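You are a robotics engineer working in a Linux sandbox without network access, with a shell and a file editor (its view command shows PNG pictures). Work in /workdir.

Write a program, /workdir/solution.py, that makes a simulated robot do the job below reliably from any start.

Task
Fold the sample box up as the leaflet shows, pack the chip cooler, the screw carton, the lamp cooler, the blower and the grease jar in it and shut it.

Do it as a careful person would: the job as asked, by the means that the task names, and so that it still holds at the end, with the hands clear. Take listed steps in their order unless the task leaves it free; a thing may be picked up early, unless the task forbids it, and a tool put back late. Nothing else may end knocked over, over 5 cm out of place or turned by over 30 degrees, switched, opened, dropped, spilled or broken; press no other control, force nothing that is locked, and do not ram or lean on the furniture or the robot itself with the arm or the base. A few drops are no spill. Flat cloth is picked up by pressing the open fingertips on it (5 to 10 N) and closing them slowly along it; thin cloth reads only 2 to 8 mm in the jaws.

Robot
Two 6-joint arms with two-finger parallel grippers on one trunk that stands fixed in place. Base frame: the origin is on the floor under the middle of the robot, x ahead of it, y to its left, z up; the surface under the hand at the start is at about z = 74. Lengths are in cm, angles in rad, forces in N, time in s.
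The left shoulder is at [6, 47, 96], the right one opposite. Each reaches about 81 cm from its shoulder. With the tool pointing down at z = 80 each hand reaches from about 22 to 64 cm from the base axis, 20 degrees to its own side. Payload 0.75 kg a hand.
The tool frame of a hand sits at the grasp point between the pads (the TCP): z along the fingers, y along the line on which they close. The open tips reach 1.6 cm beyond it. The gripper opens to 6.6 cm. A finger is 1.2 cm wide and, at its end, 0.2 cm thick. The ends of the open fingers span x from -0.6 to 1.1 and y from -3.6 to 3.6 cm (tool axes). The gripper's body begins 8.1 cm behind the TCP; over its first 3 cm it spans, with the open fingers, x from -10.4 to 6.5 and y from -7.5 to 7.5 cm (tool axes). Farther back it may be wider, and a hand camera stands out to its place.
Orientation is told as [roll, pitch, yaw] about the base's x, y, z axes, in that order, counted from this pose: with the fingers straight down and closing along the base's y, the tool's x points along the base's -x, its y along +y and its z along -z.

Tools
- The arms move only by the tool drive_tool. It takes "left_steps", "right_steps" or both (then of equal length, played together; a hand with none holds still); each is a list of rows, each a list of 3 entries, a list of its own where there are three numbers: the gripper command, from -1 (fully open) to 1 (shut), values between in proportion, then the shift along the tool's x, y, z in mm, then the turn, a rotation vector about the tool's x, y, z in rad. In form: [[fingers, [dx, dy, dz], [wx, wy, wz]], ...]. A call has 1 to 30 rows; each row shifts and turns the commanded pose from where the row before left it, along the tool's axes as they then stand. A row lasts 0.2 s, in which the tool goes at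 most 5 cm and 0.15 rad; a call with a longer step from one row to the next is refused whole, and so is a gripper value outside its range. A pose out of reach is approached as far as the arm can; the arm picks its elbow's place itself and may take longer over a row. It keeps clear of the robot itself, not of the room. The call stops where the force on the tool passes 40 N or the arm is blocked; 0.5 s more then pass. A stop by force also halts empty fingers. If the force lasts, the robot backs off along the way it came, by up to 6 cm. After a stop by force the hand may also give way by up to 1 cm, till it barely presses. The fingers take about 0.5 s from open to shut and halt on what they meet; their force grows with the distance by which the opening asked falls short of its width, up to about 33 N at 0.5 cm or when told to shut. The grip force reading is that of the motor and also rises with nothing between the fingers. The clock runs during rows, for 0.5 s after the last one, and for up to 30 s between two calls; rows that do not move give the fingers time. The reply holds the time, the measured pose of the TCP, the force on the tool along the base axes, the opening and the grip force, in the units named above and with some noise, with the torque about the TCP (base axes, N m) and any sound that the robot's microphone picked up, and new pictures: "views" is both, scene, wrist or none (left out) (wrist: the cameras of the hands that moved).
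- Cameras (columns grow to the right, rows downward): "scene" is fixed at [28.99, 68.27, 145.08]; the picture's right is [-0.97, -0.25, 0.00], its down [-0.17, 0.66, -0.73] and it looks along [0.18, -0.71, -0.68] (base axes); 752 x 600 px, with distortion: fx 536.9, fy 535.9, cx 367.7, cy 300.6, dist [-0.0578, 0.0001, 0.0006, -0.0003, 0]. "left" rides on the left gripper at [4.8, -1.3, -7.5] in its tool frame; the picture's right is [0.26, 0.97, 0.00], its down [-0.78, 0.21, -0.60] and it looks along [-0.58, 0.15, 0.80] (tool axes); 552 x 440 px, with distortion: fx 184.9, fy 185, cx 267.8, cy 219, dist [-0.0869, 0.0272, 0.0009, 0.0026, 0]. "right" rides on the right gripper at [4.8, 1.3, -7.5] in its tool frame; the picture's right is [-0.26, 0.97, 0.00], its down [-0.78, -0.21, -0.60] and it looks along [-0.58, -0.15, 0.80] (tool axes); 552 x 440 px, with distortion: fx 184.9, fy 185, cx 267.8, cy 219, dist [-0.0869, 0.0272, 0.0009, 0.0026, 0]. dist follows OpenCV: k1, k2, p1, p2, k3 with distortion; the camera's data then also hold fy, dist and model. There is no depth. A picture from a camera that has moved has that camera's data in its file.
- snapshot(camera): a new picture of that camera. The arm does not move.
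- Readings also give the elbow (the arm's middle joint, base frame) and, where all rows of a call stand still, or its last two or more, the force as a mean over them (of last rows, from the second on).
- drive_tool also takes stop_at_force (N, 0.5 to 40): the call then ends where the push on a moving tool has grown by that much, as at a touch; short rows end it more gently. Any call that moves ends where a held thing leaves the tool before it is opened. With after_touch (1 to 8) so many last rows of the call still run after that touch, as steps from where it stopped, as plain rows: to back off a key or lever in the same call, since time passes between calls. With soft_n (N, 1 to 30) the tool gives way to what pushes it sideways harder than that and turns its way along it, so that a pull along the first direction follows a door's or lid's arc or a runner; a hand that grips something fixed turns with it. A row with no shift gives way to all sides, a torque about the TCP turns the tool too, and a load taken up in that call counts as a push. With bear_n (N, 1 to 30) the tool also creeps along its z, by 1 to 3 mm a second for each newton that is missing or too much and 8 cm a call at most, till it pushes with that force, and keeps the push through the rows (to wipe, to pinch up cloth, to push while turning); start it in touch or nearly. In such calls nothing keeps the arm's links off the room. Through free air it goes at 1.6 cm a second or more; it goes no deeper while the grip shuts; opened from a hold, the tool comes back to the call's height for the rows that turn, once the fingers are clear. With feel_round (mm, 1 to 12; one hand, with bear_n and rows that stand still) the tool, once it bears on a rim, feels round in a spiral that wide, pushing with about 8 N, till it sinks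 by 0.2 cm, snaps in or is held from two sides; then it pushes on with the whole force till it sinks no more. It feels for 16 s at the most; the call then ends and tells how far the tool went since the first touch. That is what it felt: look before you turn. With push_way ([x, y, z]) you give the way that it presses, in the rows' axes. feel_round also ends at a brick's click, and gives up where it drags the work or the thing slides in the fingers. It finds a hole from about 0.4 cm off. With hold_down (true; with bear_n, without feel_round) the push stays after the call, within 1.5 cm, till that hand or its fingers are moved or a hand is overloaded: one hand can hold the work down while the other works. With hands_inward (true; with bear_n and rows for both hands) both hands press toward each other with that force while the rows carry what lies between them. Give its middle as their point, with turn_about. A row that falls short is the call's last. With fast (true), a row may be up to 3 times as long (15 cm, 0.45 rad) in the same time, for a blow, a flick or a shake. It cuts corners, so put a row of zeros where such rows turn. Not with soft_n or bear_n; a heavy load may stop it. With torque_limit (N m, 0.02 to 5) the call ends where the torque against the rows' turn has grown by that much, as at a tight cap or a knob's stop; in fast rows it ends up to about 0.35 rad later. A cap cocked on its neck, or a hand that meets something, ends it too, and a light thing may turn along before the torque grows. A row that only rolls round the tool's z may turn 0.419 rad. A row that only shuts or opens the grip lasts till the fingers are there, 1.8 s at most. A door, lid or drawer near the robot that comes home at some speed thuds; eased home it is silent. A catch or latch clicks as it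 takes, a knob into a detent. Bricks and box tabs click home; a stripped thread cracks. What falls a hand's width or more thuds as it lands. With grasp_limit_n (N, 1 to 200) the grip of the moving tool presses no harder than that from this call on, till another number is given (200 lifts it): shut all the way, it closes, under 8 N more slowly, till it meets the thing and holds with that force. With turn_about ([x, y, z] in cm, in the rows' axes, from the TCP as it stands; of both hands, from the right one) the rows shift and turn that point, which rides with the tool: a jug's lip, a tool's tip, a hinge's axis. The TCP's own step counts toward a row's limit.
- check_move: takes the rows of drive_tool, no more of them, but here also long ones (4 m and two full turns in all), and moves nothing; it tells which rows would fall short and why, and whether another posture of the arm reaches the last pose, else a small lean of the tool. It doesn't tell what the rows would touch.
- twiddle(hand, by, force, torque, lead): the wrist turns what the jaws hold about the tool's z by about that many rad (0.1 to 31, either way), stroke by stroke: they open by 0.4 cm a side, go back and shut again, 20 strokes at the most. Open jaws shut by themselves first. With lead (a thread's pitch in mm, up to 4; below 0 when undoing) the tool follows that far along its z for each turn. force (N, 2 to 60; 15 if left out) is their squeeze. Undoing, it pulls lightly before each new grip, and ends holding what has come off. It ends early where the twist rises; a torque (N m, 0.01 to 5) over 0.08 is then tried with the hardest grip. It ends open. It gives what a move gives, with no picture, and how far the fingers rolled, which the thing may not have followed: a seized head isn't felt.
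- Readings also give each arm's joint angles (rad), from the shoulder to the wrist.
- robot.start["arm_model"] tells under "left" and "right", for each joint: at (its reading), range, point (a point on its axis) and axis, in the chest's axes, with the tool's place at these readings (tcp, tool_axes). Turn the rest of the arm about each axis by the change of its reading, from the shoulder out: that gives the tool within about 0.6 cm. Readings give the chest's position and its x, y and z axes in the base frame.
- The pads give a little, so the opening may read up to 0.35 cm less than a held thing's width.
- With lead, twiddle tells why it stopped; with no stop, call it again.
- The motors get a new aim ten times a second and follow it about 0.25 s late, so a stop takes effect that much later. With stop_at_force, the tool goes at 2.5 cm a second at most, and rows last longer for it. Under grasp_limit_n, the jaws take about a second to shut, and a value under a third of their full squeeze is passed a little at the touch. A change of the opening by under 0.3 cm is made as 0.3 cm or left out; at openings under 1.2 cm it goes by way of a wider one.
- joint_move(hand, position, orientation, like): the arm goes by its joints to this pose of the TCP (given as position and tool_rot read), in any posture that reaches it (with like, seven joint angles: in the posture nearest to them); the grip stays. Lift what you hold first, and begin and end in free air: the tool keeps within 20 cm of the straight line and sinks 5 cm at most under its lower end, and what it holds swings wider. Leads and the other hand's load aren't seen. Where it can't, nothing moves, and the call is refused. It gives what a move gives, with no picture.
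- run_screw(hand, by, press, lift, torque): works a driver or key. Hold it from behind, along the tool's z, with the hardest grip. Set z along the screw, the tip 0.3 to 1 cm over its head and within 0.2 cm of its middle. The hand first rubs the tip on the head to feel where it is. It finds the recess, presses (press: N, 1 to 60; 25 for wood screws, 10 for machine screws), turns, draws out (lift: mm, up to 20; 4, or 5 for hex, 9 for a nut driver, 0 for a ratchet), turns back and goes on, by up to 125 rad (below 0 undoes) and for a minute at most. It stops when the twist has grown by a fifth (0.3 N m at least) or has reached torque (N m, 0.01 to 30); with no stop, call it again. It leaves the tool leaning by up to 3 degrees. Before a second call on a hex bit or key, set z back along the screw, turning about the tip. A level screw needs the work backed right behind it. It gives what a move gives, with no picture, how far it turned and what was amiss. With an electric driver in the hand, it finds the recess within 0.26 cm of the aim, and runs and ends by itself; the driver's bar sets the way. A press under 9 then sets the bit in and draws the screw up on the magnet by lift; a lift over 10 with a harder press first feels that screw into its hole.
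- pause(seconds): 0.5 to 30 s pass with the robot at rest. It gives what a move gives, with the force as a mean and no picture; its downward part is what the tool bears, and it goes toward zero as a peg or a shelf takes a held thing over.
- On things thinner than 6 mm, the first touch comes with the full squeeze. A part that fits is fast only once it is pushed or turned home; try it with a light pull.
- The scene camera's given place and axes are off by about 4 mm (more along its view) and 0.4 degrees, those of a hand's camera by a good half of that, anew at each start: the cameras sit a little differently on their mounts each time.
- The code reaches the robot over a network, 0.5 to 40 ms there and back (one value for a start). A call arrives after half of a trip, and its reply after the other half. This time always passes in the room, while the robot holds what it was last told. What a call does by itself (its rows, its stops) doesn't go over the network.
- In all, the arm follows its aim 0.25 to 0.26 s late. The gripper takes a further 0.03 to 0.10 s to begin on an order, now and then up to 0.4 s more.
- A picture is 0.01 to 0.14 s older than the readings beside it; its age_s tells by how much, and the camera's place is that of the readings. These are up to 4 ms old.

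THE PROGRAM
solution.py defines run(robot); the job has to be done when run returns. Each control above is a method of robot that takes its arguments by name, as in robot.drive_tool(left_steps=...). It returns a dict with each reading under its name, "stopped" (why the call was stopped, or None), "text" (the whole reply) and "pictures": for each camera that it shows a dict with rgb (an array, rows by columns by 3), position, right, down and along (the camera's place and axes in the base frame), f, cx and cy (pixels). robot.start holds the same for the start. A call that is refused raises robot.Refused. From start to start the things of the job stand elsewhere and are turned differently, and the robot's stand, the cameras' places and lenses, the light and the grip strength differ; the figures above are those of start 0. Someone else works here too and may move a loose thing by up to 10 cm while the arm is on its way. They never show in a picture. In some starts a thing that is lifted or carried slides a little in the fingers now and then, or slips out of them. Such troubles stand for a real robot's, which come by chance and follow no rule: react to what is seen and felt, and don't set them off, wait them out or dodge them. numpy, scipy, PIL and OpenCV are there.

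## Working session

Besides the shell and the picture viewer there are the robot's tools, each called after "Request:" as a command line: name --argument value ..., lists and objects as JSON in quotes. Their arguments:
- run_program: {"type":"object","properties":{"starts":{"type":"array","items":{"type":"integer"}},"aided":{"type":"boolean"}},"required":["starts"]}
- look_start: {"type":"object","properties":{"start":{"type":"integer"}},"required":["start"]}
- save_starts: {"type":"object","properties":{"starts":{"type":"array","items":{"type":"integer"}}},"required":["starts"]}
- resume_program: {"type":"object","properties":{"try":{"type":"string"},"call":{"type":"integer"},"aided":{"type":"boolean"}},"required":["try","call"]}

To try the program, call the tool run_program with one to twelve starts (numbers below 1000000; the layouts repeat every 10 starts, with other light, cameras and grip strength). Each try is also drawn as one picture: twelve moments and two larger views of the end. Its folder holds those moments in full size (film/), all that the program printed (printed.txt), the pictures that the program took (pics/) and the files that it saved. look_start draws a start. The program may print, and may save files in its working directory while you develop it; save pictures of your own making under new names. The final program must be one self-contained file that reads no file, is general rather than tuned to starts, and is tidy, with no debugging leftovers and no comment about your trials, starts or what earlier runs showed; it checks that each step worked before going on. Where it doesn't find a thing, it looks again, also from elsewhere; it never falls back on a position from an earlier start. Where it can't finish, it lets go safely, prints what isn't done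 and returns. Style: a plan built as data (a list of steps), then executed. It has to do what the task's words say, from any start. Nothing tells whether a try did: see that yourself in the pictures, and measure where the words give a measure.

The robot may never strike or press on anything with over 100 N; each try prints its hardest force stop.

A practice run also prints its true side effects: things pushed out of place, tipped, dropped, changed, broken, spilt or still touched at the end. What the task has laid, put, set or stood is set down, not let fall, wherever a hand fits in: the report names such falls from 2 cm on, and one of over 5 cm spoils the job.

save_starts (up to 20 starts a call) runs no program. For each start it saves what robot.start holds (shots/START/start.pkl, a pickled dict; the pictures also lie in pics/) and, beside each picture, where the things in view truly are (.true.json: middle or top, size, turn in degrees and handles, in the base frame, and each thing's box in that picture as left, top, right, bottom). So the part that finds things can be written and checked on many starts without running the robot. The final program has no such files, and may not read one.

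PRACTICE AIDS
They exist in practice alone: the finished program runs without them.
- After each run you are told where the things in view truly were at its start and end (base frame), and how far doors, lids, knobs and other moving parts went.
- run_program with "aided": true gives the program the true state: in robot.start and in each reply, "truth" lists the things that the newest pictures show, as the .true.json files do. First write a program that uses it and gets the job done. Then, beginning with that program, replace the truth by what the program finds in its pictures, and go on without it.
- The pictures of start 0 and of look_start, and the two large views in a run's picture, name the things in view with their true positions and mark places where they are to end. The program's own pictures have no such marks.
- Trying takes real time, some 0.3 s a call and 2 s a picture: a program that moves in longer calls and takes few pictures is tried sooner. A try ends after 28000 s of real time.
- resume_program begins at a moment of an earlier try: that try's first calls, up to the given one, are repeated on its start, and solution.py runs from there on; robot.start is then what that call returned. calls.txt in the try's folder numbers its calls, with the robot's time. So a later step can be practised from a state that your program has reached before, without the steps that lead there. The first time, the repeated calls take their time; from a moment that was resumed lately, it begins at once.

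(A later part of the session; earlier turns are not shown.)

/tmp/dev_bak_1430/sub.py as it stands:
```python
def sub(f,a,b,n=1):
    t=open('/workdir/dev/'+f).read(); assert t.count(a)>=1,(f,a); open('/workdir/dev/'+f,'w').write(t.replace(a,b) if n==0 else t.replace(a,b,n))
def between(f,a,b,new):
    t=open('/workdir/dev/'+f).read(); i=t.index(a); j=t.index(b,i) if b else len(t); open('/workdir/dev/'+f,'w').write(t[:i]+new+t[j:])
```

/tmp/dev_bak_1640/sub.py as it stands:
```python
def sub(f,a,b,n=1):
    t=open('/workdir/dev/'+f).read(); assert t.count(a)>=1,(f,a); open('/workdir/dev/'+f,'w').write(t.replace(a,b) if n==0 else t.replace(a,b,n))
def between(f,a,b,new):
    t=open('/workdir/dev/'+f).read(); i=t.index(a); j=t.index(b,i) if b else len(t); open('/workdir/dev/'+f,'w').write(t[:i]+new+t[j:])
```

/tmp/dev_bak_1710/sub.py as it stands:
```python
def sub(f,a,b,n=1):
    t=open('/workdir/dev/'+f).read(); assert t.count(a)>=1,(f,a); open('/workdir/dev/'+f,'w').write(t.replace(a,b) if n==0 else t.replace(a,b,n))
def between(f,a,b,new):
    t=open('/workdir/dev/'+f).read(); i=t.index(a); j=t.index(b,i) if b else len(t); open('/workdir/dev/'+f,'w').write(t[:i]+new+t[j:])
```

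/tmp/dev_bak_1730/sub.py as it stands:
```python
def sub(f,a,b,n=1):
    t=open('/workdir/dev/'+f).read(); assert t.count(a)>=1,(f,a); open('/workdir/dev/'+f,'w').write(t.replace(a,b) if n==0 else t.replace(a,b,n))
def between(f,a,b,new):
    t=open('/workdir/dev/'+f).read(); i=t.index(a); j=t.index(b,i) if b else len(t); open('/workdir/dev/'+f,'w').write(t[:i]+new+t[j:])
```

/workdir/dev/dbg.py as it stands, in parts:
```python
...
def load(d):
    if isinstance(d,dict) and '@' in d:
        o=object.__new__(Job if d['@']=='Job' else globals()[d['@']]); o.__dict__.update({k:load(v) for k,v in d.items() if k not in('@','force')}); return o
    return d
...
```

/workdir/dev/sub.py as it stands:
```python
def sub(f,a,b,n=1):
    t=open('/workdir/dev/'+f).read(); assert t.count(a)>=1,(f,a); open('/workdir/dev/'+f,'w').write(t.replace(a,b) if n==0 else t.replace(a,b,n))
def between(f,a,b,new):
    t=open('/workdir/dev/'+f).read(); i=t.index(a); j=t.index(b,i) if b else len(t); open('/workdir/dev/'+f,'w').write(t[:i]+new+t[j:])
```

Request:
run_program --starts '[200,201,202,203,204,205,206,207,208,209]'

```text
start 200: the program ran to its end; ended at 924 s after 492 calls; force stops 0; side effects: none; picture: runs/121_start200/film.png
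truly, at the start (base frame, cm): sample box middle [41.3, 3.5, 74.1], turned 4.0 degrees; chip cooler middle [34.8, -24.4, 75.2], turned -83.0 degrees; sample box inside top [41.3, 3.7, 74.3], turned 4.0 degrees; screw carton middle [39.9, -33.1, 75.1], turned -101.0 degrees; lamp cooler middle [47.6, -24.3, 75.2], turned -84.0 degrees; blower middle [55.8, -20.5, 75.0], turned -103.0 degrees; grease jar middle [53.2, -37.1, 75.4], turned -64.0 degrees; sample box left side middle [28.6, 2.6, 74.1], turned to 0.0 degrees (shut 90.0, open 0.0); sample box front wall middle [42.1, -7.7, 74.1], turned to -0.0 degrees (shut 90.0, open 0.0); sample box left front ear middle [29.4, -8.6, 74.1], turned to -0.0 degrees (shut 90.0, open 0.0); sample box wall top middle [42.3, -10.6, 74.1], turned to -0.0 degrees (shut 90.0, open 0.0); sample box back wall middle [40.6, 14.7, 74.1], turned to -0.0 degrees (shut 90.0, open 0.0); sample box left back ear middle [27.9, 13.8, 74.1], turned to 0.0 degrees (shut 90.0, open 0.0); sample box inner wall middle [42.5, -13.4, 74.1], turned to -0.0 degrees (shut 90.0, open 0.0); sample box right side middle [54.0, 4.4, 74.1], turned to 0.0 degrees (shut 90.0, open 0.0); sample box right front ear middle [54.8, -6.9, 74.1], turned to -0.0 degrees (shut 90.0, open 0.0)
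truly, at the end (base frame, cm): sample box middle [41.5, -1.9, 74.1], turned 0.0 degrees; sample box inside top [41.5, -1.7, 74.3], turned 0.0 degrees; sample box wall top middle [41.5, -10.2, 79.3], turned to 81.8 degrees (shut 90.0, open 0.0); sample box front wall middle [41.5, -10.6, 76.7], turned to 89.5 degrees (shut 90.0, open 0.0); sample box inner wall middle [41.5, -9.9, 76.8], turned to 97.3 degrees (shut 90.0, open 0.0); sample box back wall middle [41.4, 6.8, 76.7], turned to 89.6 degrees (shut 90.0, open 0.0)
truly, parts that move: sample box left side turns from 90 (shut) to 0 (open) degrees: 0 at the start, 0 to 140.3 on the way, 89.5 at the end; sample box front wall turns from 90 (shut) to 0 (open) degrees: -0 at the start, -0 to 90.6 on the way, 89.5 at the end; sample box left front ear turns from 90 (shut) to 0 (open) degrees: -0 at the start, -8.8 to 91.1 on the way, 89.6 at the end; sample box wall top turns from 90 (shut) to 0 (open) degrees: -0 at the start, -0 to 83.4 on the way, 81.8 at the end; sample box back wall turns from 90 (shut) to 0 (open) degrees: -0 at the start, -1.7 to 90.5 on the way, 89.6 at the end; sample box left back ear turns from 90 (shut) to 0 (open) degrees: 0 at the start, -9.1 to 166.1 on the way, 90 at the end; sample box inner wall turns from 90 (shut) to 0 (open) degrees: -0 at the start, -0 to 124.5 on the way, 97.3 at the end; sample box right side turns from 90 (shut) to 0 (open) degrees: 0 at the start, 0 to 143.2 on the way, 89.5 at the end
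The box is folded, packed and shut.

start 201: the program ran to its end; ended at 936 s after 500 calls; force stops 0; side effects: none; picture: runs/121_start201/film.png
truly, at the start (base frame, cm): sample box middle [42.0, 3.9, 74.1], turned 13.0 degrees; chip cooler middle [36.5, -21.9, 75.2], turned -65.0 degrees; sample box inside top [42.0, 4.0, 74.3], turned 13.0 degrees; screw carton middle [42.6, -34.2, 75.1], turned -107.0 degrees; lamp cooler middle [46.3, -25.4, 75.2], turned -98.0 degrees; blower middle [60.3, -19.6, 75.0], turned -125.0 degrees; grease jar middle [57.0, -35.9, 75.4], turned -105.0 degrees; sample box left side middle [29.6, 1.0, 74.1], turned to 0.0 degrees (shut 90.0, open 0.0); sample box left front ear middle [32.1, -9.9, 74.1], turned to -0.0 degrees (shut 90.0, open 0.0); sample box left back ear middle [27.1, 11.9, 74.1], turned to 0.0 degrees (shut 90.0, open 0.0); sample box front wall middle [44.5, -7.1, 74.1], turned to -0.0 degrees (shut 90.0, open 0.0); sample box wall top middle [45.2, -9.9, 74.1], turned to -0.0 degrees (shut 90.0, open 0.0); sample box back wall middle [39.5, 14.8, 74.1], turned to -0.0 degrees (shut 90.0, open 0.0); sample box inner wall middle [45.8, -12.6, 74.1], turned to -0.0 degrees (shut 90.0, open 0.0); sample box left lid wing middle [25.6, 23.0, 74.1], turned to 0.0 degrees (shut 90.0, open 0.0); sample box right side middle [54.4, 6.7, 74.1], turned to 0.0 degrees (shut 90.0, open 0.0)
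truly, at the end (base frame, cm): sample box middle [41.2, -2.4, 74.1], turned 1.0 degrees; sample box inside top [41.2, -2.2, 74.3], turned 1.0 degrees; sample box wall top middle [41.4, -10.7, 79.3], turned to 81.6 degrees (shut 90.0, open 0.0); sample box front wall middle [41.4, -11.0, 76.7], turned to 89.5 degrees (shut 90.0, open 0.0); sample box inner wall middle [41.4, -10.3, 76.8], turned to 97.5 degrees (shut 90.0, open 0.0); sample box back wall middle [41.1, 6.3, 76.7], turned to 89.0 degrees (shut 90.0, open 0.0)
truly, parts that move: sample box left side turns from 90 (shut) to 0 (open) degrees: 0 at the start, 0 to 141.2 on the way, 89.6 at the end; sample box left front ear turns from 90 (shut) to 0 (open) degrees: -0 at the start, -10.8 to 166 on the way, 89.6 at the end; sample box left back ear turns from 90 (shut) to 0 (open) degrees: 0 at the start, -11 to 166.4 on the way, 90 at the end; sample box front wall turns from 90 (shut) to 0 (open) degrees: -0 at the start, -0 to 90.6 on the way, 89.5 at the end; sample box wall top turns from 90 (shut) to 0 (open) degrees: -0 at the start, -0 to 83 on the way, 81.6 at the end; sample box back wall turns from 90 (shut) to 0 (open) degrees: -0 at the start, -1.8 to 90.5 on the way, 89 at the end; sample box inner wall turns from 90 (shut) to 0 (open) degrees: -0 at the start, -0 to 124.5 on the way, 97.5 at the end; sample box left lid wing turns from 90 (shut) to 0 (open) degrees: 0 at the start, 0 to 159.6 on the way, 90.8 at the end
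The box is folded, packed and shut.

start 202: the program ran to its end; ended at 940 s after 504 calls; force stops 0; side effects: none; picture: runs/121_start202/film.png
truly, at the start (base frame, cm): sample box middle [45.5, 3.9, 74.1], turned 0.0 degrees; chip cooler middle [34.9, -27.6, 75.2], turned -71.0 degrees; sample box inside top [45.5, 4.0, 74.3], turned 0.0 degrees; screw carton middle [46.1, -31.2, 75.1], turned -122.0 degrees; lamp cooler middle [48.9, -22.2, 75.2], turned -76.0 degrees; blower middle [59.6, -18.5, 75.0], turned -126.0 degrees; grease jar middle [57.7, -33.8, 75.4], turned -109.0 degrees; sample box left side middle [32.8, 3.9, 74.1], turned to 0.0 degrees (shut 90.0, open 0.0); sample box left front ear middle [32.8, -7.4, 74.1], turned to -0.0 degrees (shut 90.0, open 0.0); sample box left back ear middle [32.9, 15.1, 74.1], turned to 0.0 degrees (shut 90.0, open 0.0); sample box front wall middle [45.5, -7.4, 74.1], turned to -0.0 degrees (shut 90.0, open 0.0); sample box wall top middle [45.5, -10.3, 74.1], turned to -0.0 degrees (shut 90.0, open 0.0); sample box inner wall middle [45.5, -13.1, 74.1], turned to -0.0 degrees (shut 90.0, open 0.0); sample box back wall middle [45.6, 15.1, 74.1], turned to -0.0 degrees (shut 90.0, open 0.0); sample box left lid wing middle [33.9, 26.1, 74.1], turned to 0.0 degrees (shut 90.0, open 0.0); sample box right side middle [58.2, 3.8, 74.1], turned to 0.0 degrees (shut 90.0, open 0.0)
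truly, at the end (base frame, cm): sample box middle [41.1, -1.9, 74.1], turned 1.0 degrees; sample box inside top [41.1, -1.8, 74.3], turned 1.0 degrees; sample box wall top middle [41.2, -10.3, 79.3], turned to 86.7 degrees (shut 90.0, open 0.0); sample box front wall middle [41.3, -10.6, 76.7], turned to 89.4 degrees (shut 90.0, open 0.0); sample box inner wall middle [41.2, -9.9, 76.8], turned to 92.5 degrees (shut 90.0, open 0.0); sample box back wall middle [41.0, 6.7, 76.7], turned to 89.8 degrees (shut 90.0, open 0.0)
truly, parts that move: sample box left side turns from 90 (shut) to 0 (open) degrees: 0 at the start, 0 to 140.3 on the way, 89.6 at the end; sample box left front ear turns from 90 (shut) to 0 (open) degrees: -0 at the start, -8.8 to 168.9 on the way, 89.6 at the end; sample box left back ear turns from 90 (shut) to 0 (open) degrees: 0 at the start, -9 to 167.9 on the way, 89.6 at the end; sample box front wall turns from 90 (shut) to 0 (open) degrees: -0 at the start, -0 to 90.6 on the way, 89.4 at the end; sample box wall top turns from 90 (shut) to 0 (open) degrees: -0 at the start, -0 to 88.6 on the way, 86.7 at the end; sample box inner wall turns from 90 (shut) to 0 (open) degrees: -0 at the start, -0 to 124.6 on the way, 92.5 at the end; sample box back wall turns from 90 (shut) to 0 (open) degrees: -0 at the start, -1.6 to 90.5 on the way, 89.8 at the end; sample box left lid wing turns from 90 (shut) to 0 (open) degrees: 0 at the start, 0 to 163.2 on the way, 97.3 at the end
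The box is folded, packed and shut.

start 203: the program ran to its end; ended at 949 s after 493 calls; force stops 0; side effects: none; picture: runs/121_start203/film.png
truly, at the start (base frame, cm): sample box middle [43.2, 5.6, 74.1], turned 6.0 degrees; chip cooler middle [33.5, -22.9, 75.2], turned -62.0 degrees; sample box inside top [43.2, 5.8, 74.3], turned 6.0 degrees; screw carton middle [35.7, -34.8, 75.1], turned -73.0 degrees; lamp cooler middle [47.2, -22.1, 75.2], turned -85.0 degrees; blower middle [55.6, -20.0, 75.0], turned -75.0 degrees; grease jar middle [54.6, -37.5, 75.4], turned -120.0 degrees; sample box left side middle [30.6, 4.4, 74.1], turned to 0.0 degrees (shut 90.0, open 0.0); sample box left front ear middle [31.7, -6.8, 74.1], turned to -0.0 degrees (shut 90.0, open 0.0); sample box left back ear middle [29.5, 15.5, 74.1], turned to 0.0 degrees (shut 90.0, open 0.0); sample box front wall middle [44.3, -5.6, 74.1], turned to -0.0 degrees (shut 90.0, open 0.0); sample box wall top middle [44.6, -8.5, 74.1], turned to -0.0 degrees (shut 90.0, open 0.0); sample box inner wall middle [44.9, -11.3, 74.1], turned to -0.0 degrees (shut 90.0, open 0.0); sample box back wall middle [42.1, 16.8, 74.1], turned to -0.0 degrees (shut 90.0, open 0.0); sample box left lid wing middle [29.4, 26.6, 74.1], turned to 0.0 degrees (shut 90.0, open 0.0); sample box right side middle [55.9, 6.8, 74.1], turned to 0.0 degrees (shut 90.0, open 0.0)
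truly, at the end (base frame, cm): sample box middle [40.9, -1.2, 74.1], turned 1.0 degrees; sample box inside top [40.9, -1.1, 74.3], turned 1.0 degrees; sample box wall top middle [41.1, -9.6, 79.3], turned to 85.4 degrees (shut 90.0, open 0.0); sample box front wall middle [41.1, -9.9, 76.7], turned to 89.5 degrees (shut 90.0, open 0.0); sample box inner wall middle [41.1, -9.2, 76.8], turned to 93.7 degrees (shut 90.0, open 0.0); sample box back wall middle [40.7, 7.4, 76.7], turned to 89.7 degrees (shut 90.0, open 0.0)
truly, parts that move: sample box left side turns from 90 (shut) to 0 (open) degrees: 0 at the start, 0 to 140.3 on the way, 89.7 at the end; sample box left front ear turns from 90 (shut) to 0 (open) degrees: -0 at the start, -8.7 to 91.1 on the way, 89.6 at the end; sample box left back ear turns from 90 (shut) to 0 (open) degrees: 0 at the start, -8.9 to 164.5 on the way, 89.6 at the end; sample box front wall turns from 90 (shut) to 0 (open) degrees: -0 at the start, -0 to 90.6 on the way, 89.5 at the end; sample box wall top turns from 90 (shut) to 0 (open) degrees: -0 at the start, -0 to 87 on the way, 85.4 at the end; sample box inner wall turns from 90 (shut) to 0 (open) degrees: -0 at the start, -0 to 124.8 on the way, 93.7 at the end; sample box back wall turns from 90 (shut) to 0 (open) degrees: -0 at the start, -1.7 to 90.5 on the way, 89.7 at the end; sample box left lid wing turns from 90 (shut) to 0 (open) degrees: 0 at the start, 0 to 159.2 on the way, 94.6 at the end
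The box is folded, packed and shut.

start 204: the program ran to its end; ended at 941 s after 509 calls; force stops 0; side effects: none; picture: runs/121_start204/film.png
truly, at the start (base frame, cm): sample box middle [41.3, 7.0, 74.1], turned -9.0 degrees; chip cooler middle [37.5, -23.6, 75.2], turned -95.0 degrees; sample box inside top [41.3, 7.2, 74.3], turned -9.0 degrees; screw carton middle [36.5, -35.3, 75.1], turned -85.0 degrees; lamp cooler middle [48.1, -20.3, 75.2], turned -67.0 degrees; blower middle [55.9, -26.2, 75.0], turned -68.0 degrees; grease jar middle [48.8, -33.4, 75.4], turned -93.0 degrees; sample box front wall middle [39.6, -4.1, 74.1], turned to -0.0 degrees (shut 90.0, open 0.0); sample box wall top middle [39.1, -7.0, 74.1], turned to -0.0 degrees (shut 90.0, open 0.0); sample box left front ear middle [27.0, -2.2, 74.1], turned to -0.0 degrees (shut 90.0, open 0.0); sample box left side middle [28.7, 8.9, 74.1], turned to 0.0 degrees (shut 90.0, open 0.0); sample box inner wall middle [38.7, -9.8, 74.1], turned to -0.0 degrees (shut 90.0, open 0.0); sample box right front ear middle [52.1, -6.1, 74.1], turned to -0.0 degrees (shut 90.0, open 0.0); sample box back wall middle [43.0, 18.1, 74.1], turned to -0.0 degrees (shut 90.0, open 0.0); sample box right side middle [53.9, 5.0, 74.1], turned to 0.0 degrees (shut 90.0, open 0.0); sample box left back ear middle [30.5, 20.0, 74.1], turned to 0.0 degrees (shut 90.0, open 0.0)
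truly, at the end (base frame, cm): sample box middle [41.1, -1.8, 74.1], turned 1.0 degrees; sample box inside top [41.1, -1.6, 74.3], turned 1.0 degrees; sample box wall top middle [41.2, -10.2, 79.3], turned to 78.8 degrees (shut 90.0, open 0.0); sample box front wall middle [41.2, -10.5, 76.7], turned to 89.6 degrees (shut 90.0, open 0.0); sample box inner wall middle [41.2, -9.8, 76.9], turned to 100.2 degrees (shut 90.0, open 0.0); sample box back wall middle [40.9, 6.9, 76.7], turned to 90.0 degrees (shut 90.0, open 0.0)
truly, parts that move: sample box front wall turns from 90 (shut) to 0 (open) degrees: -0 at the start, -0 to 90.6 on the way, 89.6 at the end; sample box wall top turns from 90 (shut) to 0 (open) degrees: -0 at the start, -0 to 80.5 on the way, 78.8 at the end; sample box left front ear turns from 90 (shut) to 0 (open) degrees: -0 at the start, -5.5 to 165.3 on the way, 89.6 at the end; sample box left side turns from 90 (shut) to 0 (open) degrees: 0 at the start, 0 to 138.3 on the way, 89.5 at the end; sample box inner wall turns from 90 (shut) to 0 (open) degrees: -0 at the start, -0 to 127.3 on the way, 100.2 at the end; sample box right front ear turns from 90 (shut) to 0 (open) degrees: -0 at the start, -11.6 to 166.3 on the way, 89.6 at the end; sample box back wall turns from 90 (shut) to 0 (open) degrees: -0 at the start, -1.4 to 90.4 on the way, 90 at the end; sample box right side turns from 90 (shut) to 0 (open) degrees: 0 at the start, 0 to 141.6 on the way, 89.5 at the end
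The box is folded, packed and shut.

start 205: the program ran to its end; ended at 991 s after 541 calls; force stops 0; side effects: none; picture: runs/121_start205/film.png
truly, at the start (base frame, cm): sample box middle [44.3, 5.5, 74.1], turned -1.0 degrees; chip cooler middle [40.8, -25.3, 75.2], turned -91.0 degrees; sample box inside top [44.3, 5.7, 74.3], turned -1.0 degrees; screw carton middle [49.3, -33.8, 75.1], turned -88.0 degrees; lamp cooler middle [49.5, -19.9, 75.2], turned -71.0 degrees; blower middle [60.0, -19.5, 75.0], turned -92.0 degrees; grease jar middle [48.3, -26.9, 75.4], turned -87.0 degrees; sample box left side middle [31.6, 5.6, 74.1], turned to 0.0 degrees (shut 90.0, open 0.0); sample box left back ear middle [31.8, 16.8, 74.1], turned to 0.0 degrees (shut 90.0, open 0.0); sample box left front ear middle [31.5, -5.6, 74.1], turned to -0.0 degrees (shut 90.0, open 0.0); sample box back wall middle [44.5, 16.7, 74.1], turned to -0.0 degrees (shut 90.0, open 0.0); sample box front wall middle [44.2, -5.7, 74.1], turned to -0.0 degrees (shut 90.0, open 0.0); sample box wall top middle [44.2, -8.6, 74.1], turned to -0.0 degrees (shut 90.0, open 0.0); sample box inner wall middle [44.1, -11.5, 74.1], turned to -0.0 degrees (shut 90.0, open 0.0); sample box right side middle [57.0, 5.3, 74.1], turned to 0.0 degrees (shut 90.0, open 0.0); sample box left lid wing middle [32.9, 27.9, 74.1], turned to 0.0 degrees (shut 90.0, open 0.0)
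truly, at the end (base frame, cm): sample box middle [40.6, -1.7, 74.1], turned 1.0 degrees; sample box inside top [40.6, -1.6, 74.3], turned 1.0 degrees; sample box wall top middle [40.8, -10.1, 79.3], turned to 78.3 degrees (shut 90.0, open 0.0); sample box front wall middle [40.8, -10.4, 76.7], turned to 89.6 degrees (shut 90.0, open 0.0); sample box inner wall middle [40.8, -9.7, 76.9], turned to 100.7 degrees (shut 90.0, open 0.0); sample box lid flap middle [40.8, -9.3, 76.5], turned to 86.2 degrees (shut 90.0, open 0.0); sample box back wall middle [40.4, 7.0, 76.7], turned to 88.5 degrees (shut 90.0, open 0.0)
truly, parts that move: sample box left side turns from 90 (shut) to 0 (open) degrees: 0 at the start, 0 to 140.6 on the way, 89.6 at the end; sample box left back ear turns from 90 (shut) to 0 (open) degrees: 0 at the start, -9.7 to 166.8 on the way, 89.5 at the end; sample box left front ear turns from 90 (shut) to 0 (open) degrees: -0 at the start, -9.5 to 167.1 on the way, 89.6 at the end; sample box back wall turns from 90 (shut) to 0 (open) degrees: -0 at the start, -1.7 to 90.5 on the way, 88.5 at the end; sample box front wall turns from 90 (shut) to 0 (open) degrees: -0 at the start, -0 to 90.6 on the way, 89.6 at the end; sample box wall top turns from 90 (shut) to 0 (open) degrees: -0 at the start, -0 to 79.8 on the way, 78.3 at the end; sample box inner wall turns from 90 (shut) to 0 (open) degrees: -0 at the start, -0 to 124.5 on the way, 100.7 at the end; sample box right side turns from 90 (shut) to 0 (open) degrees: 0 at the start, 0 to 139.7 on the way, 89.6 at the end
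The box is folded, packed and shut.

start 206: the program ran to its end; ended at 965 s after 531 calls; force stops 0; side effects: none; picture: runs/121_start206/film.png
truly, at the start (base frame, cm): sample box middle [46.0, 6.7, 74.1], turned -11.0 degrees; chip cooler middle [38.1, -25.0, 75.2], turned -96.0 degrees; sample box inside top [46.1, 6.9, 74.3], turned -11.0 degrees; screw carton middle [50.5, -34.7, 75.1], turned -117.0 degrees; lamp cooler middle [48.2, -24.3, 75.2], turned -84.0 degrees; blower middle [61.3, -17.0, 75.0], turned -97.0 degrees; grease jar middle [57.6, -36.2, 75.4], turned -120.0 degrees; sample box left side middle [33.6, 9.2, 74.1], turned to 0.0 degrees (shut 90.0, open 0.0); sample box left front ear middle [31.4, -1.8, 74.1], turned to -0.0 degrees (shut 90.0, open 0.0); sample box left back ear middle [35.8, 20.2, 74.1], turned to 0.0 degrees (shut 90.0, open 0.0); sample box front wall middle [43.8, -4.3, 74.1], turned to -0.0 degrees (shut 90.0, open 0.0); sample box wall top middle [43.3, -7.1, 74.1], turned to -0.0 degrees (shut 90.0, open 0.0); sample box back wall middle [48.3, 17.7, 74.1], turned to -0.0 degrees (shut 90.0, open 0.0); sample box inner wall middle [42.7, -9.9, 74.1], turned to -0.0 degrees (shut 90.0, open 0.0); sample box left lid wing middle [39.0, 30.8, 74.1], turned to 0.0 degrees (shut 90.0, open 0.0); sample box right side middle [58.5, 4.2, 74.1], turned to 0.0 degrees (shut 90.0, open 0.0)
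truly, at the end (base frame, cm): sample box middle [41.4, -1.6, 74.1], turned 0.0 degrees; sample box inside top [41.4, -1.5, 74.3], turned 0.0 degrees; sample box wall top middle [41.4, -10.0, 79.3], turned to 80.8 degrees (shut 90.0, open 0.0); sample box front wall middle [41.4, -10.3, 76.7], turned to 89.5 degrees (shut 90.0, open 0.0); sample box inner wall middle [41.4, -9.6, 76.9], turned to 98.3 degrees (shut 90.0, open 0.0); sample box back wall middle [41.4, 7.1, 76.7], turned to 89.6 degrees (shut 90.0, open 0.0)
truly, parts that move: sample box left side turns from 90 (shut) to 0 (open) degrees: 0 at the start, 0 to 140.7 on the way, 89.6 at the end; sample box left front ear turns from 90 (shut) to 0 (open) degrees: -0 at the start, -9.6 to 169.1 on the way, 89.6 at the end; sample box left back ear turns from 90 (shut) to 0 (open) degrees: 0 at the start, -9.8 to 164.6 on the way, 90 at the end; sample box front wall turns from 90 (shut) to 0 (open) degrees: -0 at the start, -0 to 90.6 on the way, 89.5 at the end; sample box wall top turns from 90 (shut) to 0 (open) degrees: -0 at the start, -0 to 82.2 on the way, 80.8 at the end; sample box back wall turns from 90 (shut) to 0 (open) degrees: -0 at the start, -1.7 to 90.5 on the way, 89.6 at the end; sample box inner wall turns from 90 (shut) to 0 (open) degrees: -0 at the start, -0 to 125.4 on the way, 98.3 at the end; sample box left lid wing turns from 90 (shut) to 0 (open) degrees: 0 at the start, 0 to 157.4 on the way, 93.5 at the end
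The box is folded, packed and shut.

start 207: the program ran to its end; ended at 922 s after 505 calls; force stops 0; side effects: none; picture: runs/121_start207/film.png
truly, at the start (base frame, cm): sample box middle [47.7, 5.3, 74.1], turned -3.0 degrees; chip cooler middle [38.0, -20.7, 75.2], turned -107.0 degrees; sample box inside top [47.7, 5.5, 74.3], turned -3.0 degrees; screw carton middle [40.5, -32.7, 75.1], turned -101.0 degrees; lamp cooler middle [49.4, -21.7, 75.2], turned -74.0 degrees; blower middle [57.9, -20.9, 75.0], turned -125.0 degrees; grease jar middle [64.0, -30.4, 75.4], turned -112.0 degrees; sample box left side middle [35.0, 6.0, 74.1], turned to 0.0 degrees (shut 90.0, open 0.0); sample box left front ear middle [34.4, -5.2, 74.1], turned to -0.0 degrees (shut 90.0, open 0.0); sample box inner wall middle [46.8, -11.6, 74.1], turned to -0.0 degrees (shut 90.0, open 0.0); sample box wall top middle [46.9, -8.8, 74.1], turned to -0.0 degrees (shut 90.0, open 0.0); sample box left back ear middle [35.6, 17.2, 74.1], turned to 0.0 degrees (shut 90.0, open 0.0); sample box front wall middle [47.1, -5.9, 74.1], turned to -0.0 degrees (shut 90.0, open 0.0); sample box back wall middle [48.3, 16.5, 74.1], turned to -0.0 degrees (shut 90.0, open 0.0); sample box left lid wing middle [37.3, 28.2, 74.1], turned to 0.0 degrees (shut 90.0, open 0.0); sample box right front ear middle [59.8, -6.6, 74.1], turned to -0.0 degrees (shut 90.0, open 0.0)
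truly, at the end (base frame, cm): sample box middle [40.7, -1.8, 74.1], turned 1.0 degrees; sample box inside top [40.7, -1.6, 74.3], turned 1.0 degrees; sample box wall top middle [40.9, -10.1, 79.3], turned to 81.2 degrees (shut 90.0, open 0.0); sample box front wall middle [40.9, -10.5, 76.7], turned to 89.5 degrees (shut 90.0, open 0.0); sample box inner wall middle [40.9, -9.7, 76.8], turned to 97.9 degrees (shut 90.0, open 0.0); sample box back wall middle [40.5, 6.9, 76.7], turned to 89.8 degrees (shut 90.0, open 0.0)
truly, parts that move: sample box left side turns from 90 (shut) to 0 (open) degrees: 0 at the start, 0 to 141 on the way, 89.5 at the end; sample box left front ear turns from 90 (shut) to 0 (open) degrees: -0 at the start, -10.4 to 166.4 on the way, 89.6 at the end; sample box inner wall turns from 90 (shut) to 0 (open) degrees: -0 at the start, -0 to 125.5 on the way, 97.9 at the end; sample box wall top turns from 90 (shut) to 0 (open) degrees: -0 at the start, -0 to 82.8 on the way, 81.2 at the end; sample box left back ear turns from 90 (shut) to 0 (open) degrees: 0 at the start, -10.6 to 166.3 on the way, 89.6 at the end; sample box front wall turns from 90 (shut) to 0 (open) degrees: -0 at the start, -0 to 90.6 on the way, 89.5 at the end; sample box back wall turns from 90 (shut) to 0 (open) degrees: -0 at the start, -1.8 to 90.3 on the way, 89.8 at the end; sample box left lid wing turns from 90 (shut) to 0 (open) degrees: 0 at the start, -0.3 to 158.3 on the way, 93.7 at the end
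The box is folded, packed and shut.

start 208: the program ran to its end; ended at 925 s after 496 calls; force stops 0; side effects: none; picture: runs/121_start208/film.png
truly, at the start (base frame, cm): sample box middle [43.1, 4.1, 74.1], turned -23.0 degrees; chip cooler middle [35.2, -19.4, 75.2], turned -79.0 degrees; sample box inside top [43.1, 4.2, 74.3], turned -23.0 degrees; screw carton middle [37.5, -32.5, 75.1], turned -84.0 degrees; lamp cooler middle [45.8, -23.9, 75.2], turned -129.0 degrees; blower middle [62.5, -19.5, 75.0], turned -63.0 degrees; grease jar middle [51.0, -33.5, 75.4], turned -76.0 degrees; sample box left side middle [31.4, 9.0, 74.1], turned to 0.0 degrees (shut 90.0, open 0.0); sample box left front ear middle [27.0, -1.3, 74.1], turned to -0.0 degrees (shut 90.0, open 0.0); sample box front wall middle [38.7, -6.3, 74.1], turned to -0.0 degrees (shut 90.0, open 0.0); sample box wall top middle [37.6, -8.9, 74.1], turned to -0.0 degrees (shut 90.0, open 0.0); sample box inner wall middle [36.5, -11.5, 74.1], turned to -0.0 degrees (shut 90.0, open 0.0); sample box left back ear middle [35.7, 19.3, 74.1], turned to 0.0 degrees (shut 90.0, open 0.0); sample box back wall middle [47.5, 14.4, 74.1], turned to -0.0 degrees (shut 90.0, open 0.0); sample box right side middle [54.8, -0.9, 74.1], turned to 0.0 degrees (shut 90.0, open 0.0); sample box right front ear middle [50.4, -11.2, 74.1], turned to -0.0 degrees (shut 90.0, open 0.0)
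truly, at the end (base frame, cm): sample box middle [41.5, -2.4, 74.1], turned 0.0 degrees; sample box inside top [41.5, -2.3, 74.3], turned 0.0 degrees; sample box wall top middle [41.5, -10.8, 79.3], turned to 79.3 degrees (shut 90.0, open 0.0); sample box front wall middle [41.6, -11.1, 76.7], turned to 89.5 degrees (shut 90.0, open 0.0); sample box inner wall middle [41.5, -10.4, 76.9], turned to 99.8 degrees (shut 90.0, open 0.0); sample box back wall middle [41.5, 6.2, 76.7], turned to 89.8 degrees (shut 90.0, open 0.0)
truly, parts that move: sample box left side turns from 90 (shut) to 0 (open) degrees: 0 at the start, 0 to 140.3 on the way, 89.6 at the end; sample box left front ear turns from 90 (shut) to 0 (open) degrees: -0 at the start, -8.8 to 165.3 on the way, 89.6 at the end; sample box front wall turns from 90 (shut) to 0 (open) degrees: -0 at the start, -0 to 90.6 on the way, 89.5 at the end; sample box wall top turns from 90 (shut) to 0 (open) degrees: -0 at the start, -0 to 80.6 on the way, 79.3 at the end; sample box inner wall turns from 90 (shut) to 0 (open) degrees: -0 at the start, -0 to 125.9 on the way, 99.8 at the end; sample box left back ear turns from 90 (shut) to 0 (open) degrees: 0 at the start, -9 to 169.6 on the way, 90 at the end; sample box back wall turns from 90 (shut) to 0 (open) degrees: -0 at the start, -1.8 to 90.5 on the way, 89.8 at the end; sample box right side turns from 90 (shut) to 0 (open) degrees: 0 at the start, 0 to 142.4 on the way, 89.5 at the end
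The box is folded, packed and shut.

start 209: the program ran to its end; ended at 942 s after 513 calls; force stops 0; side effects: none; picture: runs/121_start209/film.png
truly, at the start (base frame, cm): sample box middle [42.6, 2.2, 74.1], turned -15.0 degrees; chip cooler middle [37.8, -20.7, 75.2], turned -95.0 degrees; sample box inside top [42.7, 2.4, 74.3], turned -15.0 degrees; screw carton middle [33.6, -32.4, 75.1], turned -96.0 degrees; lamp cooler middle [48.7, -23.3, 75.2], turned -96.0 degrees; blower middle [58.6, -18.1, 75.0], turned -102.0 degrees; grease jar middle [48.9, -35.5, 75.4], turned -87.0 degrees; sample box left side middle [30.3, 5.5, 74.1], turned to 0.0 degrees (shut 90.0, open 0.0); sample box left front ear middle [27.4, -5.3, 74.1], turned to -0.0 degrees (shut 90.0, open 0.0); sample box left back ear middle [33.3, 16.3, 74.1], turned to 0.0 degrees (shut 90.0, open 0.0); sample box front wall middle [39.7, -8.6, 74.1], turned to -0.0 degrees (shut 90.0, open 0.0); sample box wall top middle [38.9, -11.4, 74.1], turned to -0.0 degrees (shut 90.0, open 0.0); sample box inner wall middle [38.2, -14.2, 74.1], turned to -0.0 degrees (shut 90.0, open 0.0); sample box back wall middle [45.6, 13.0, 74.1], turned to -0.0 degrees (shut 90.0, open 0.0); sample box left lid wing middle [37.2, 26.7, 74.1], turned to 0.0 degrees (shut 90.0, open 0.0); sample box right side middle [54.9, -1.1, 74.1], turned to 0.0 degrees (shut 90.0, open 0.0)
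truly, at the end (base frame, cm): sample box middle [40.7, -1.7, 74.1], turned 1.0 degrees; sample box inside top [40.7, -1.5, 74.3], turned 1.0 degrees; sample box wall top middle [40.9, -10.1, 79.3], turned to 81.2 degrees (shut 90.0, open 0.0); sample box front wall middle [40.9, -10.4, 76.7], turned to 89.5 degrees (shut 90.0, open 0.0); sample box inner wall middle [40.9, -9.7, 76.8], turned to 97.9 degrees (shut 90.0, open 0.0); sample box back wall middle [40.5, 7.0, 76.7], turned to 89.6 degrees (shut 90.0, open 0.0)
truly, parts that move: sample box left side turns from 90 (shut) to 0 (open) degrees: 0 at the start, 0 to 140.1 on the way, 89.5 at the end; sample box left front ear turns from 90 (shut) to 0 (open) degrees: -0 at the start, -8.3 to 166.3 on the way, 89.6 at the end; sample box left back ear turns from 90 (shut) to 0 (open) degrees: 0 at the start, -8.5 to 166 on the way, 90 at the end; sample box front wall turns from 90 (shut) to 0 (open) degrees: -0 at the start, -0 to 90.6 on the way, 89.5 at the end; sample box wall top turns from 90 (shut) to 0 (open) degrees: -0 at the start, -0 to 82.8 on the way, 81.2 at the end; sample box inner wall turns from 90 (shut) to 0 (open) degrees: -0 at the start, -0 to 127.8 on the way, 97.9 at the end; sample box back wall turns from 90 (shut) to 0 (open) degrees: -0 at the start, -1.6 to 90.5 on the way, 89.6 at the end; sample box left lid wing turns from 90 (shut) to 0 (open) degrees: 0 at the start, 0 to 159.7 on the way, 95.3 at the end
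The box is folded, packed and shut.
```

```bash
cd /workdir; ls runs/121_start200 runs/121_start200/film; ls runs/121_start200/pics | grep png | tail -22 | tr '\n' ' '; tail -75 runs/121_start200/calls.txt | cut -c1-60 | tr '\n' ';'; cat dev/mont.py
```

```text
runs/121_start200:
calls.txt
film
film.png
pics
printed.txt
solution.py

runs/121_start200/film:
00_0s.png
01_107s.png
02_172s.png
03_328s.png
04_416s.png
05_527s.png
06_616s.png
07_704s.png
08_784s.png
09_864s.png
10_922s.png
11_924s.png
444_scene.png 446_right.png 448_right.png 458_right.png 459_scene.png 461_right.png 463_right.png 473_right.png 474_scene.png 476_right.png 477_scene.png 487_scene.png 488_right.png 489_left.png 495_scene.png 496_right.png 511_left.png 515_right.png 517_scene.png 518_scene.png 519_scene.png 520_scene.png 418 788.8 s drive_tool;419 788.8 s snapshot;420 790.2 s drive_tool;421 790.2 s snapshot;422 791.8 s drive_tool;423 793.9 s drive_tool;424 795.6 s drive_tool;425 799.0 s drive_tool;426 801.0 s drive_tool;427 802.3 s drive_tool;428 803.4 s drive_tool;429 805.1 s drive_tool;430 807.5 s drive_tool;431 807.5 s snapshot;432 807.5 s snapshot;433 814.8 s drive_tool;434 814.8 s snapshot;435 816.1 s drive_tool;436 816.1 s snapshot;437 817.7 s drive_tool;438 820.2 s drive_tool;439 821.9 s drive_tool;440 826.5 s drive_tool;441 828.4 s drive_tool;442 829.7 s drive_tool;443 831.0 s drive_tool;444 832.8 s drive_tool;445 835.5 s drive_tool;446 835.5 s snapshot;447 835.6 s snapshot;448 837.1 s drive_tool;449 837.1 s snapshot;450 837.2 s snapshot;451 842.0 s drive_tool;452 843.0 s drive_tool;453 846.3 s drive_tool;454 852.1 s drive_tool;455 854.5 s drive_tool;456 856.0 s drive_tool;457 857.1 s drive_tool;458 858.7 s drive_tool;459 863.5 s drive_tool;460 863.5 s snapshot;461 863.6 s snapshot;462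 863.6 s snapshot;463 866.1 s drive_tool;464 867.2 s drive_tool;465 868.4 s drive_tool;466 869.5 s drive_tool;467 870.4 s drive_tool;468 870.4 s snapshot;469 870.5 s snapshot;470 873.2 s drive_tool;471 874.9 s drive_tool;472 879.5 s drive_tool;473 881.1 s drive_tool;474 882.4 s drive_tool;475 892.9 s pause;476 894.0 s drive_tool;477 895.5 s drive_tool;478 897.0 s drive_tool;479 900.6 s drive_tool;480 901.9 s drive_tool;481 903.4 s drive_tool;482 907.8 s drive_tool;483 911.6 s drive_tool;484 911.6 s snapshot;485 915.2 s drive_tool;486 918.9 s drive_tool;487 918.9 s snapshot;488 922.2 s drive_tool;489 922.3 s snapshot;490 922.9 s snapshot;491 923.5 s snapshot;492 924.1 s snapshot;import sys,glob
from PIL import Image,ImageDraw
def mont(files,out,cols=3,w=552):
    ims=[Image.open(f).convert('RGB') for f in files]
    h=int(w*0.8)
    rows=(len(ims)+cols-1)//cols
    m=Image.new('RGB',(w*cols,h*rows))
    for j,(im,f) in enumerate(zip(ims,files)):
        im=im.resize((w,h),Image.LANCZOS); ImageDraw.Draw(im).text((4,4),f.split('/')[-1],fill=(255,255,0))
        m.paste(im,((j%cols)*w,(j//cols)*h))
    m.save(out)
if __name__=='__main__':
    mont(sys.argv[4:],sys.argv[1],int(sys.argv[2]),int(sys.argv[3]))
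```

View /workdir/runs/121_start205/film.png

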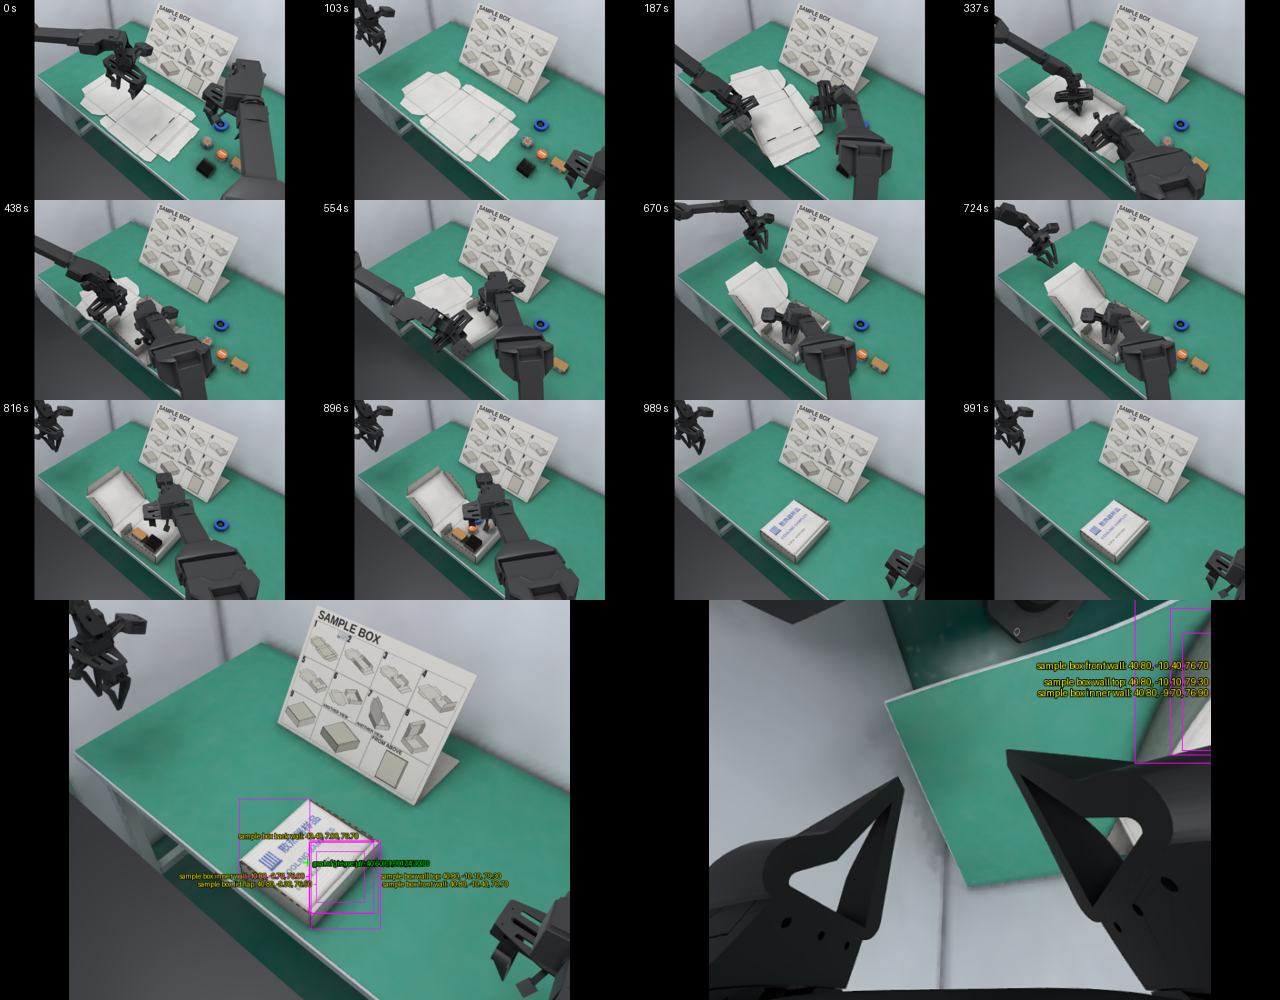

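```bash
cd /workdir/dev; cat > ver.py <<'EOF'
#!/usr/bin/env python3
"""ver.py RUN: last look into the box and the end view of each start"""
import sys,glob,json,numpy as np
from PIL import Image,ImageDraw
ds=sorted(glob.glob(f'/workdir/runs/{sys.argv[1]}_start*')); S=230; cols=3
m=Image.new('RGB',(cols*2*S,S*((len(ds)+cols-1)//cols)))
def crop(f,P,r):
    j=json.load(open(f[:-4]+'.json')); d=np.array(P)-j['position']; x,y,z=[d@j[k] for k in('right','down','along')]
    u,v,h=j['cx']+j['f']*x/z,j['cy']+j['f']*y/z,j['f']*r/z
    return Image.open(f).convert('RGB').crop((int(u-h),int(v-h),int(u+h),int(v+h))).resize((S,S),Image.LANCZOS)
for k,d in enumerate(ds):
    R=sorted(glob.glob(d+'/pics/*_right.png'),key=lambda f:int(f.split('/')[-1].split('_')[0]))
    z=lambda f:json.load(open(f[:-4]+'.json'))['position'][2]
    a=[f for f in R if 95.5<z(f)<102][-1]
    b=sorted(glob.glob(d+'/pics/*_left.png'),key=lambda f:int(f.split('/')[-1].split('_')[0]))[-1]
    for i,im in enumerate((crop(a,[41,-1.8,76],13),crop(R[-1],[41,-1.8,78],15))):
        ImageDraw.Draw(im).text((3,3),d.split('start')[-1],fill=(255,255,0)); m.paste(im,(((k%cols)*2+i)*S,(k//cols)*S))
m.save('/tmp/m.png')
EOF
chmod +x ver.py; ./ver.py 121
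```

```text
(no output)
```

View /tmp/m.png

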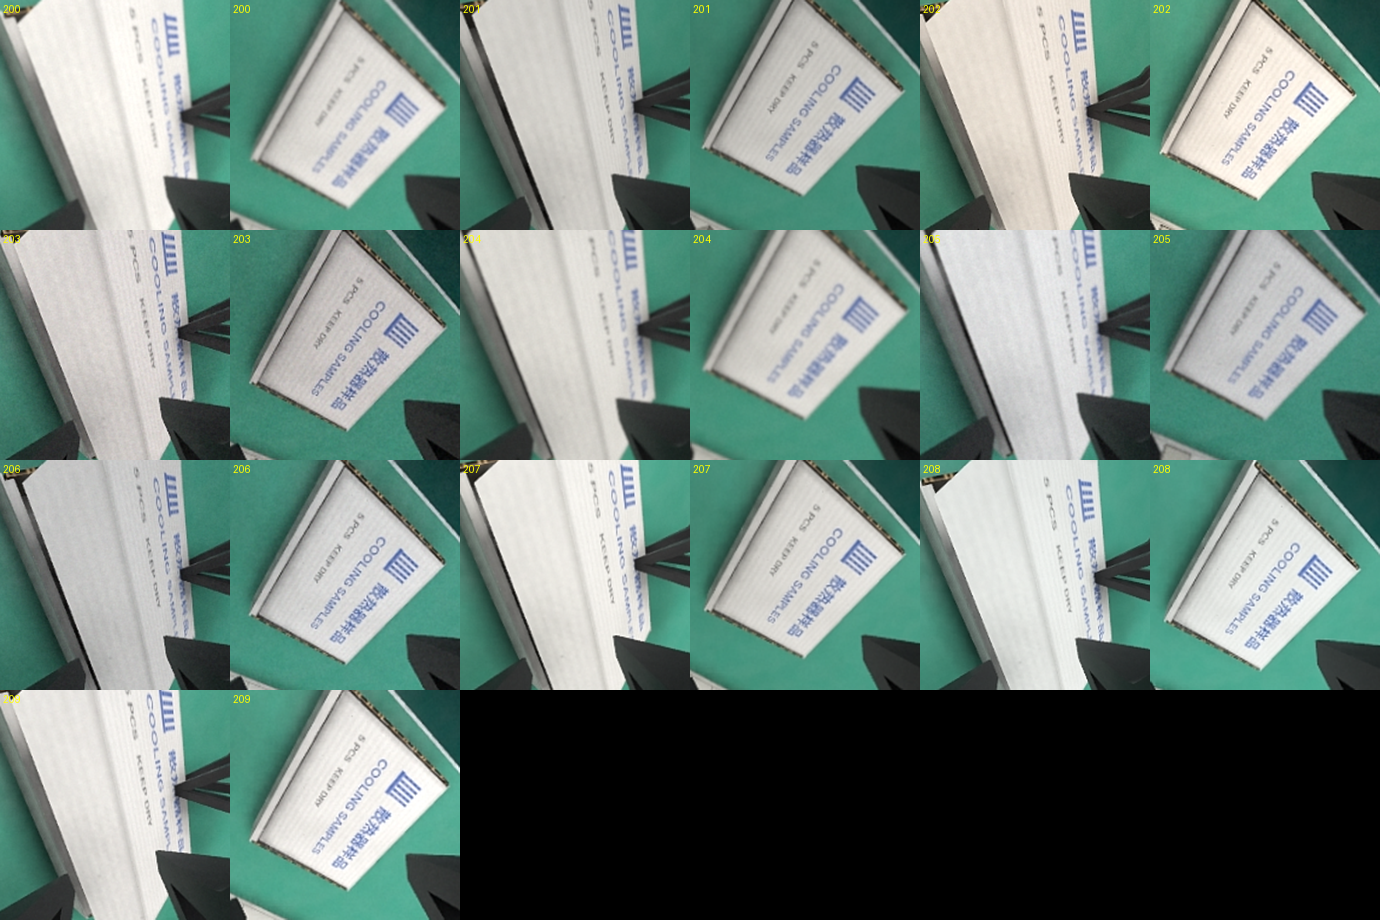

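```bash
cd /workdir/dev; python3 - <<'EOF'
import sys; sys.path.insert(0,'/workdir/dev')
from sub import *
sub('ver.py',"    a=[f for f in R if 95.5<z(f)<102][-1]\n","    al=lambda f:np.array(json.load(open(f[:-4]+'.json'))['along'])\n    a=[f for f in R if 94<z(f)<102 and al(f)@al(R[-1])>0.985][-1]\n")
sub('ver.py',"S=230; cols=3","S=200; cols=3")
EOF
./ver.py 121
```

```text
(no output)
```

View /tmp/m.png

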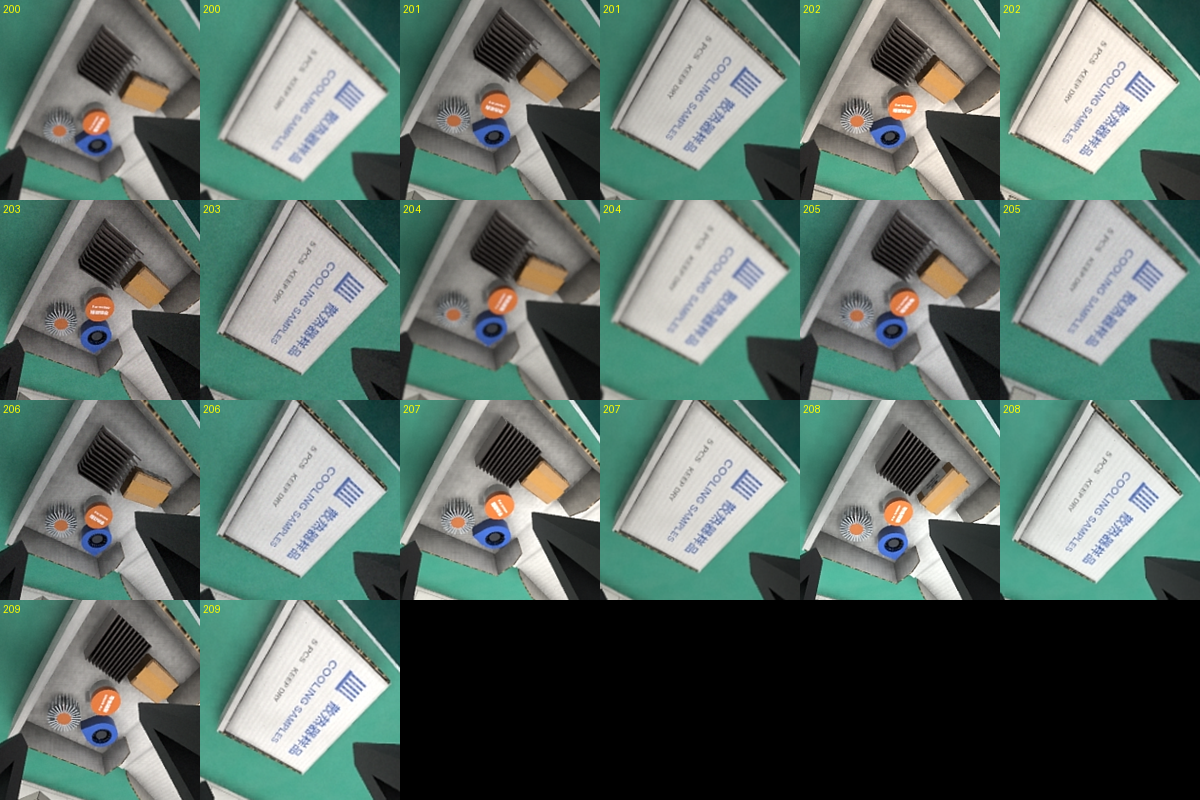

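```bash
cd /workdir/dev; for r in 109 110 113 119; do grep -il "left the tool" ../runs/${r}_*/printed.txt; done; echo; grep -h "moved" ../runs/1{09,10,13,19}_*/printed.txt | cut -c1-150 | head -20; echo; for d in ../runs/121_*; do echo $(basename $d) $(grep -c . $d/calls.txt) $(awk '{print $4}' $d/calls.txt | sort | uniq -c | tr -s ' \n' ' '); done; head -3 ../runs/121_start200/calls.txt
```

```text
121_start200 492 333 drive_tool 8 joint_move 12 pause 139 snapshot
121_start201 500 333 drive_tool 6 joint_move 12 pause 149 snapshot
121_start202 504 343 drive_tool 6 joint_move 12 pause 143 snapshot
121_start203 493 333 drive_tool 10 joint_move 12 pause 138 snapshot
121_start204 509 344 drive_tool 12 joint_move 12 pause 141 snapshot
121_start205 541 367 drive_tool 10 joint_move 13 pause 151 snapshot
121_start206 531 352 drive_tool 13 joint_move 12 pause 154 snapshot
121_start207 505 343 drive_tool 8 joint_move 12 pause 142 snapshot
121_start208 496 336 drive_tool 6 joint_move 12 pause 142 snapshot
121_start209 513 349 drive_tool 6 joint_move 12 pause 146 snapshot
1 0.8 s joint_move
2 4.9 s drive_tool
3 5.6 s joint_move
```

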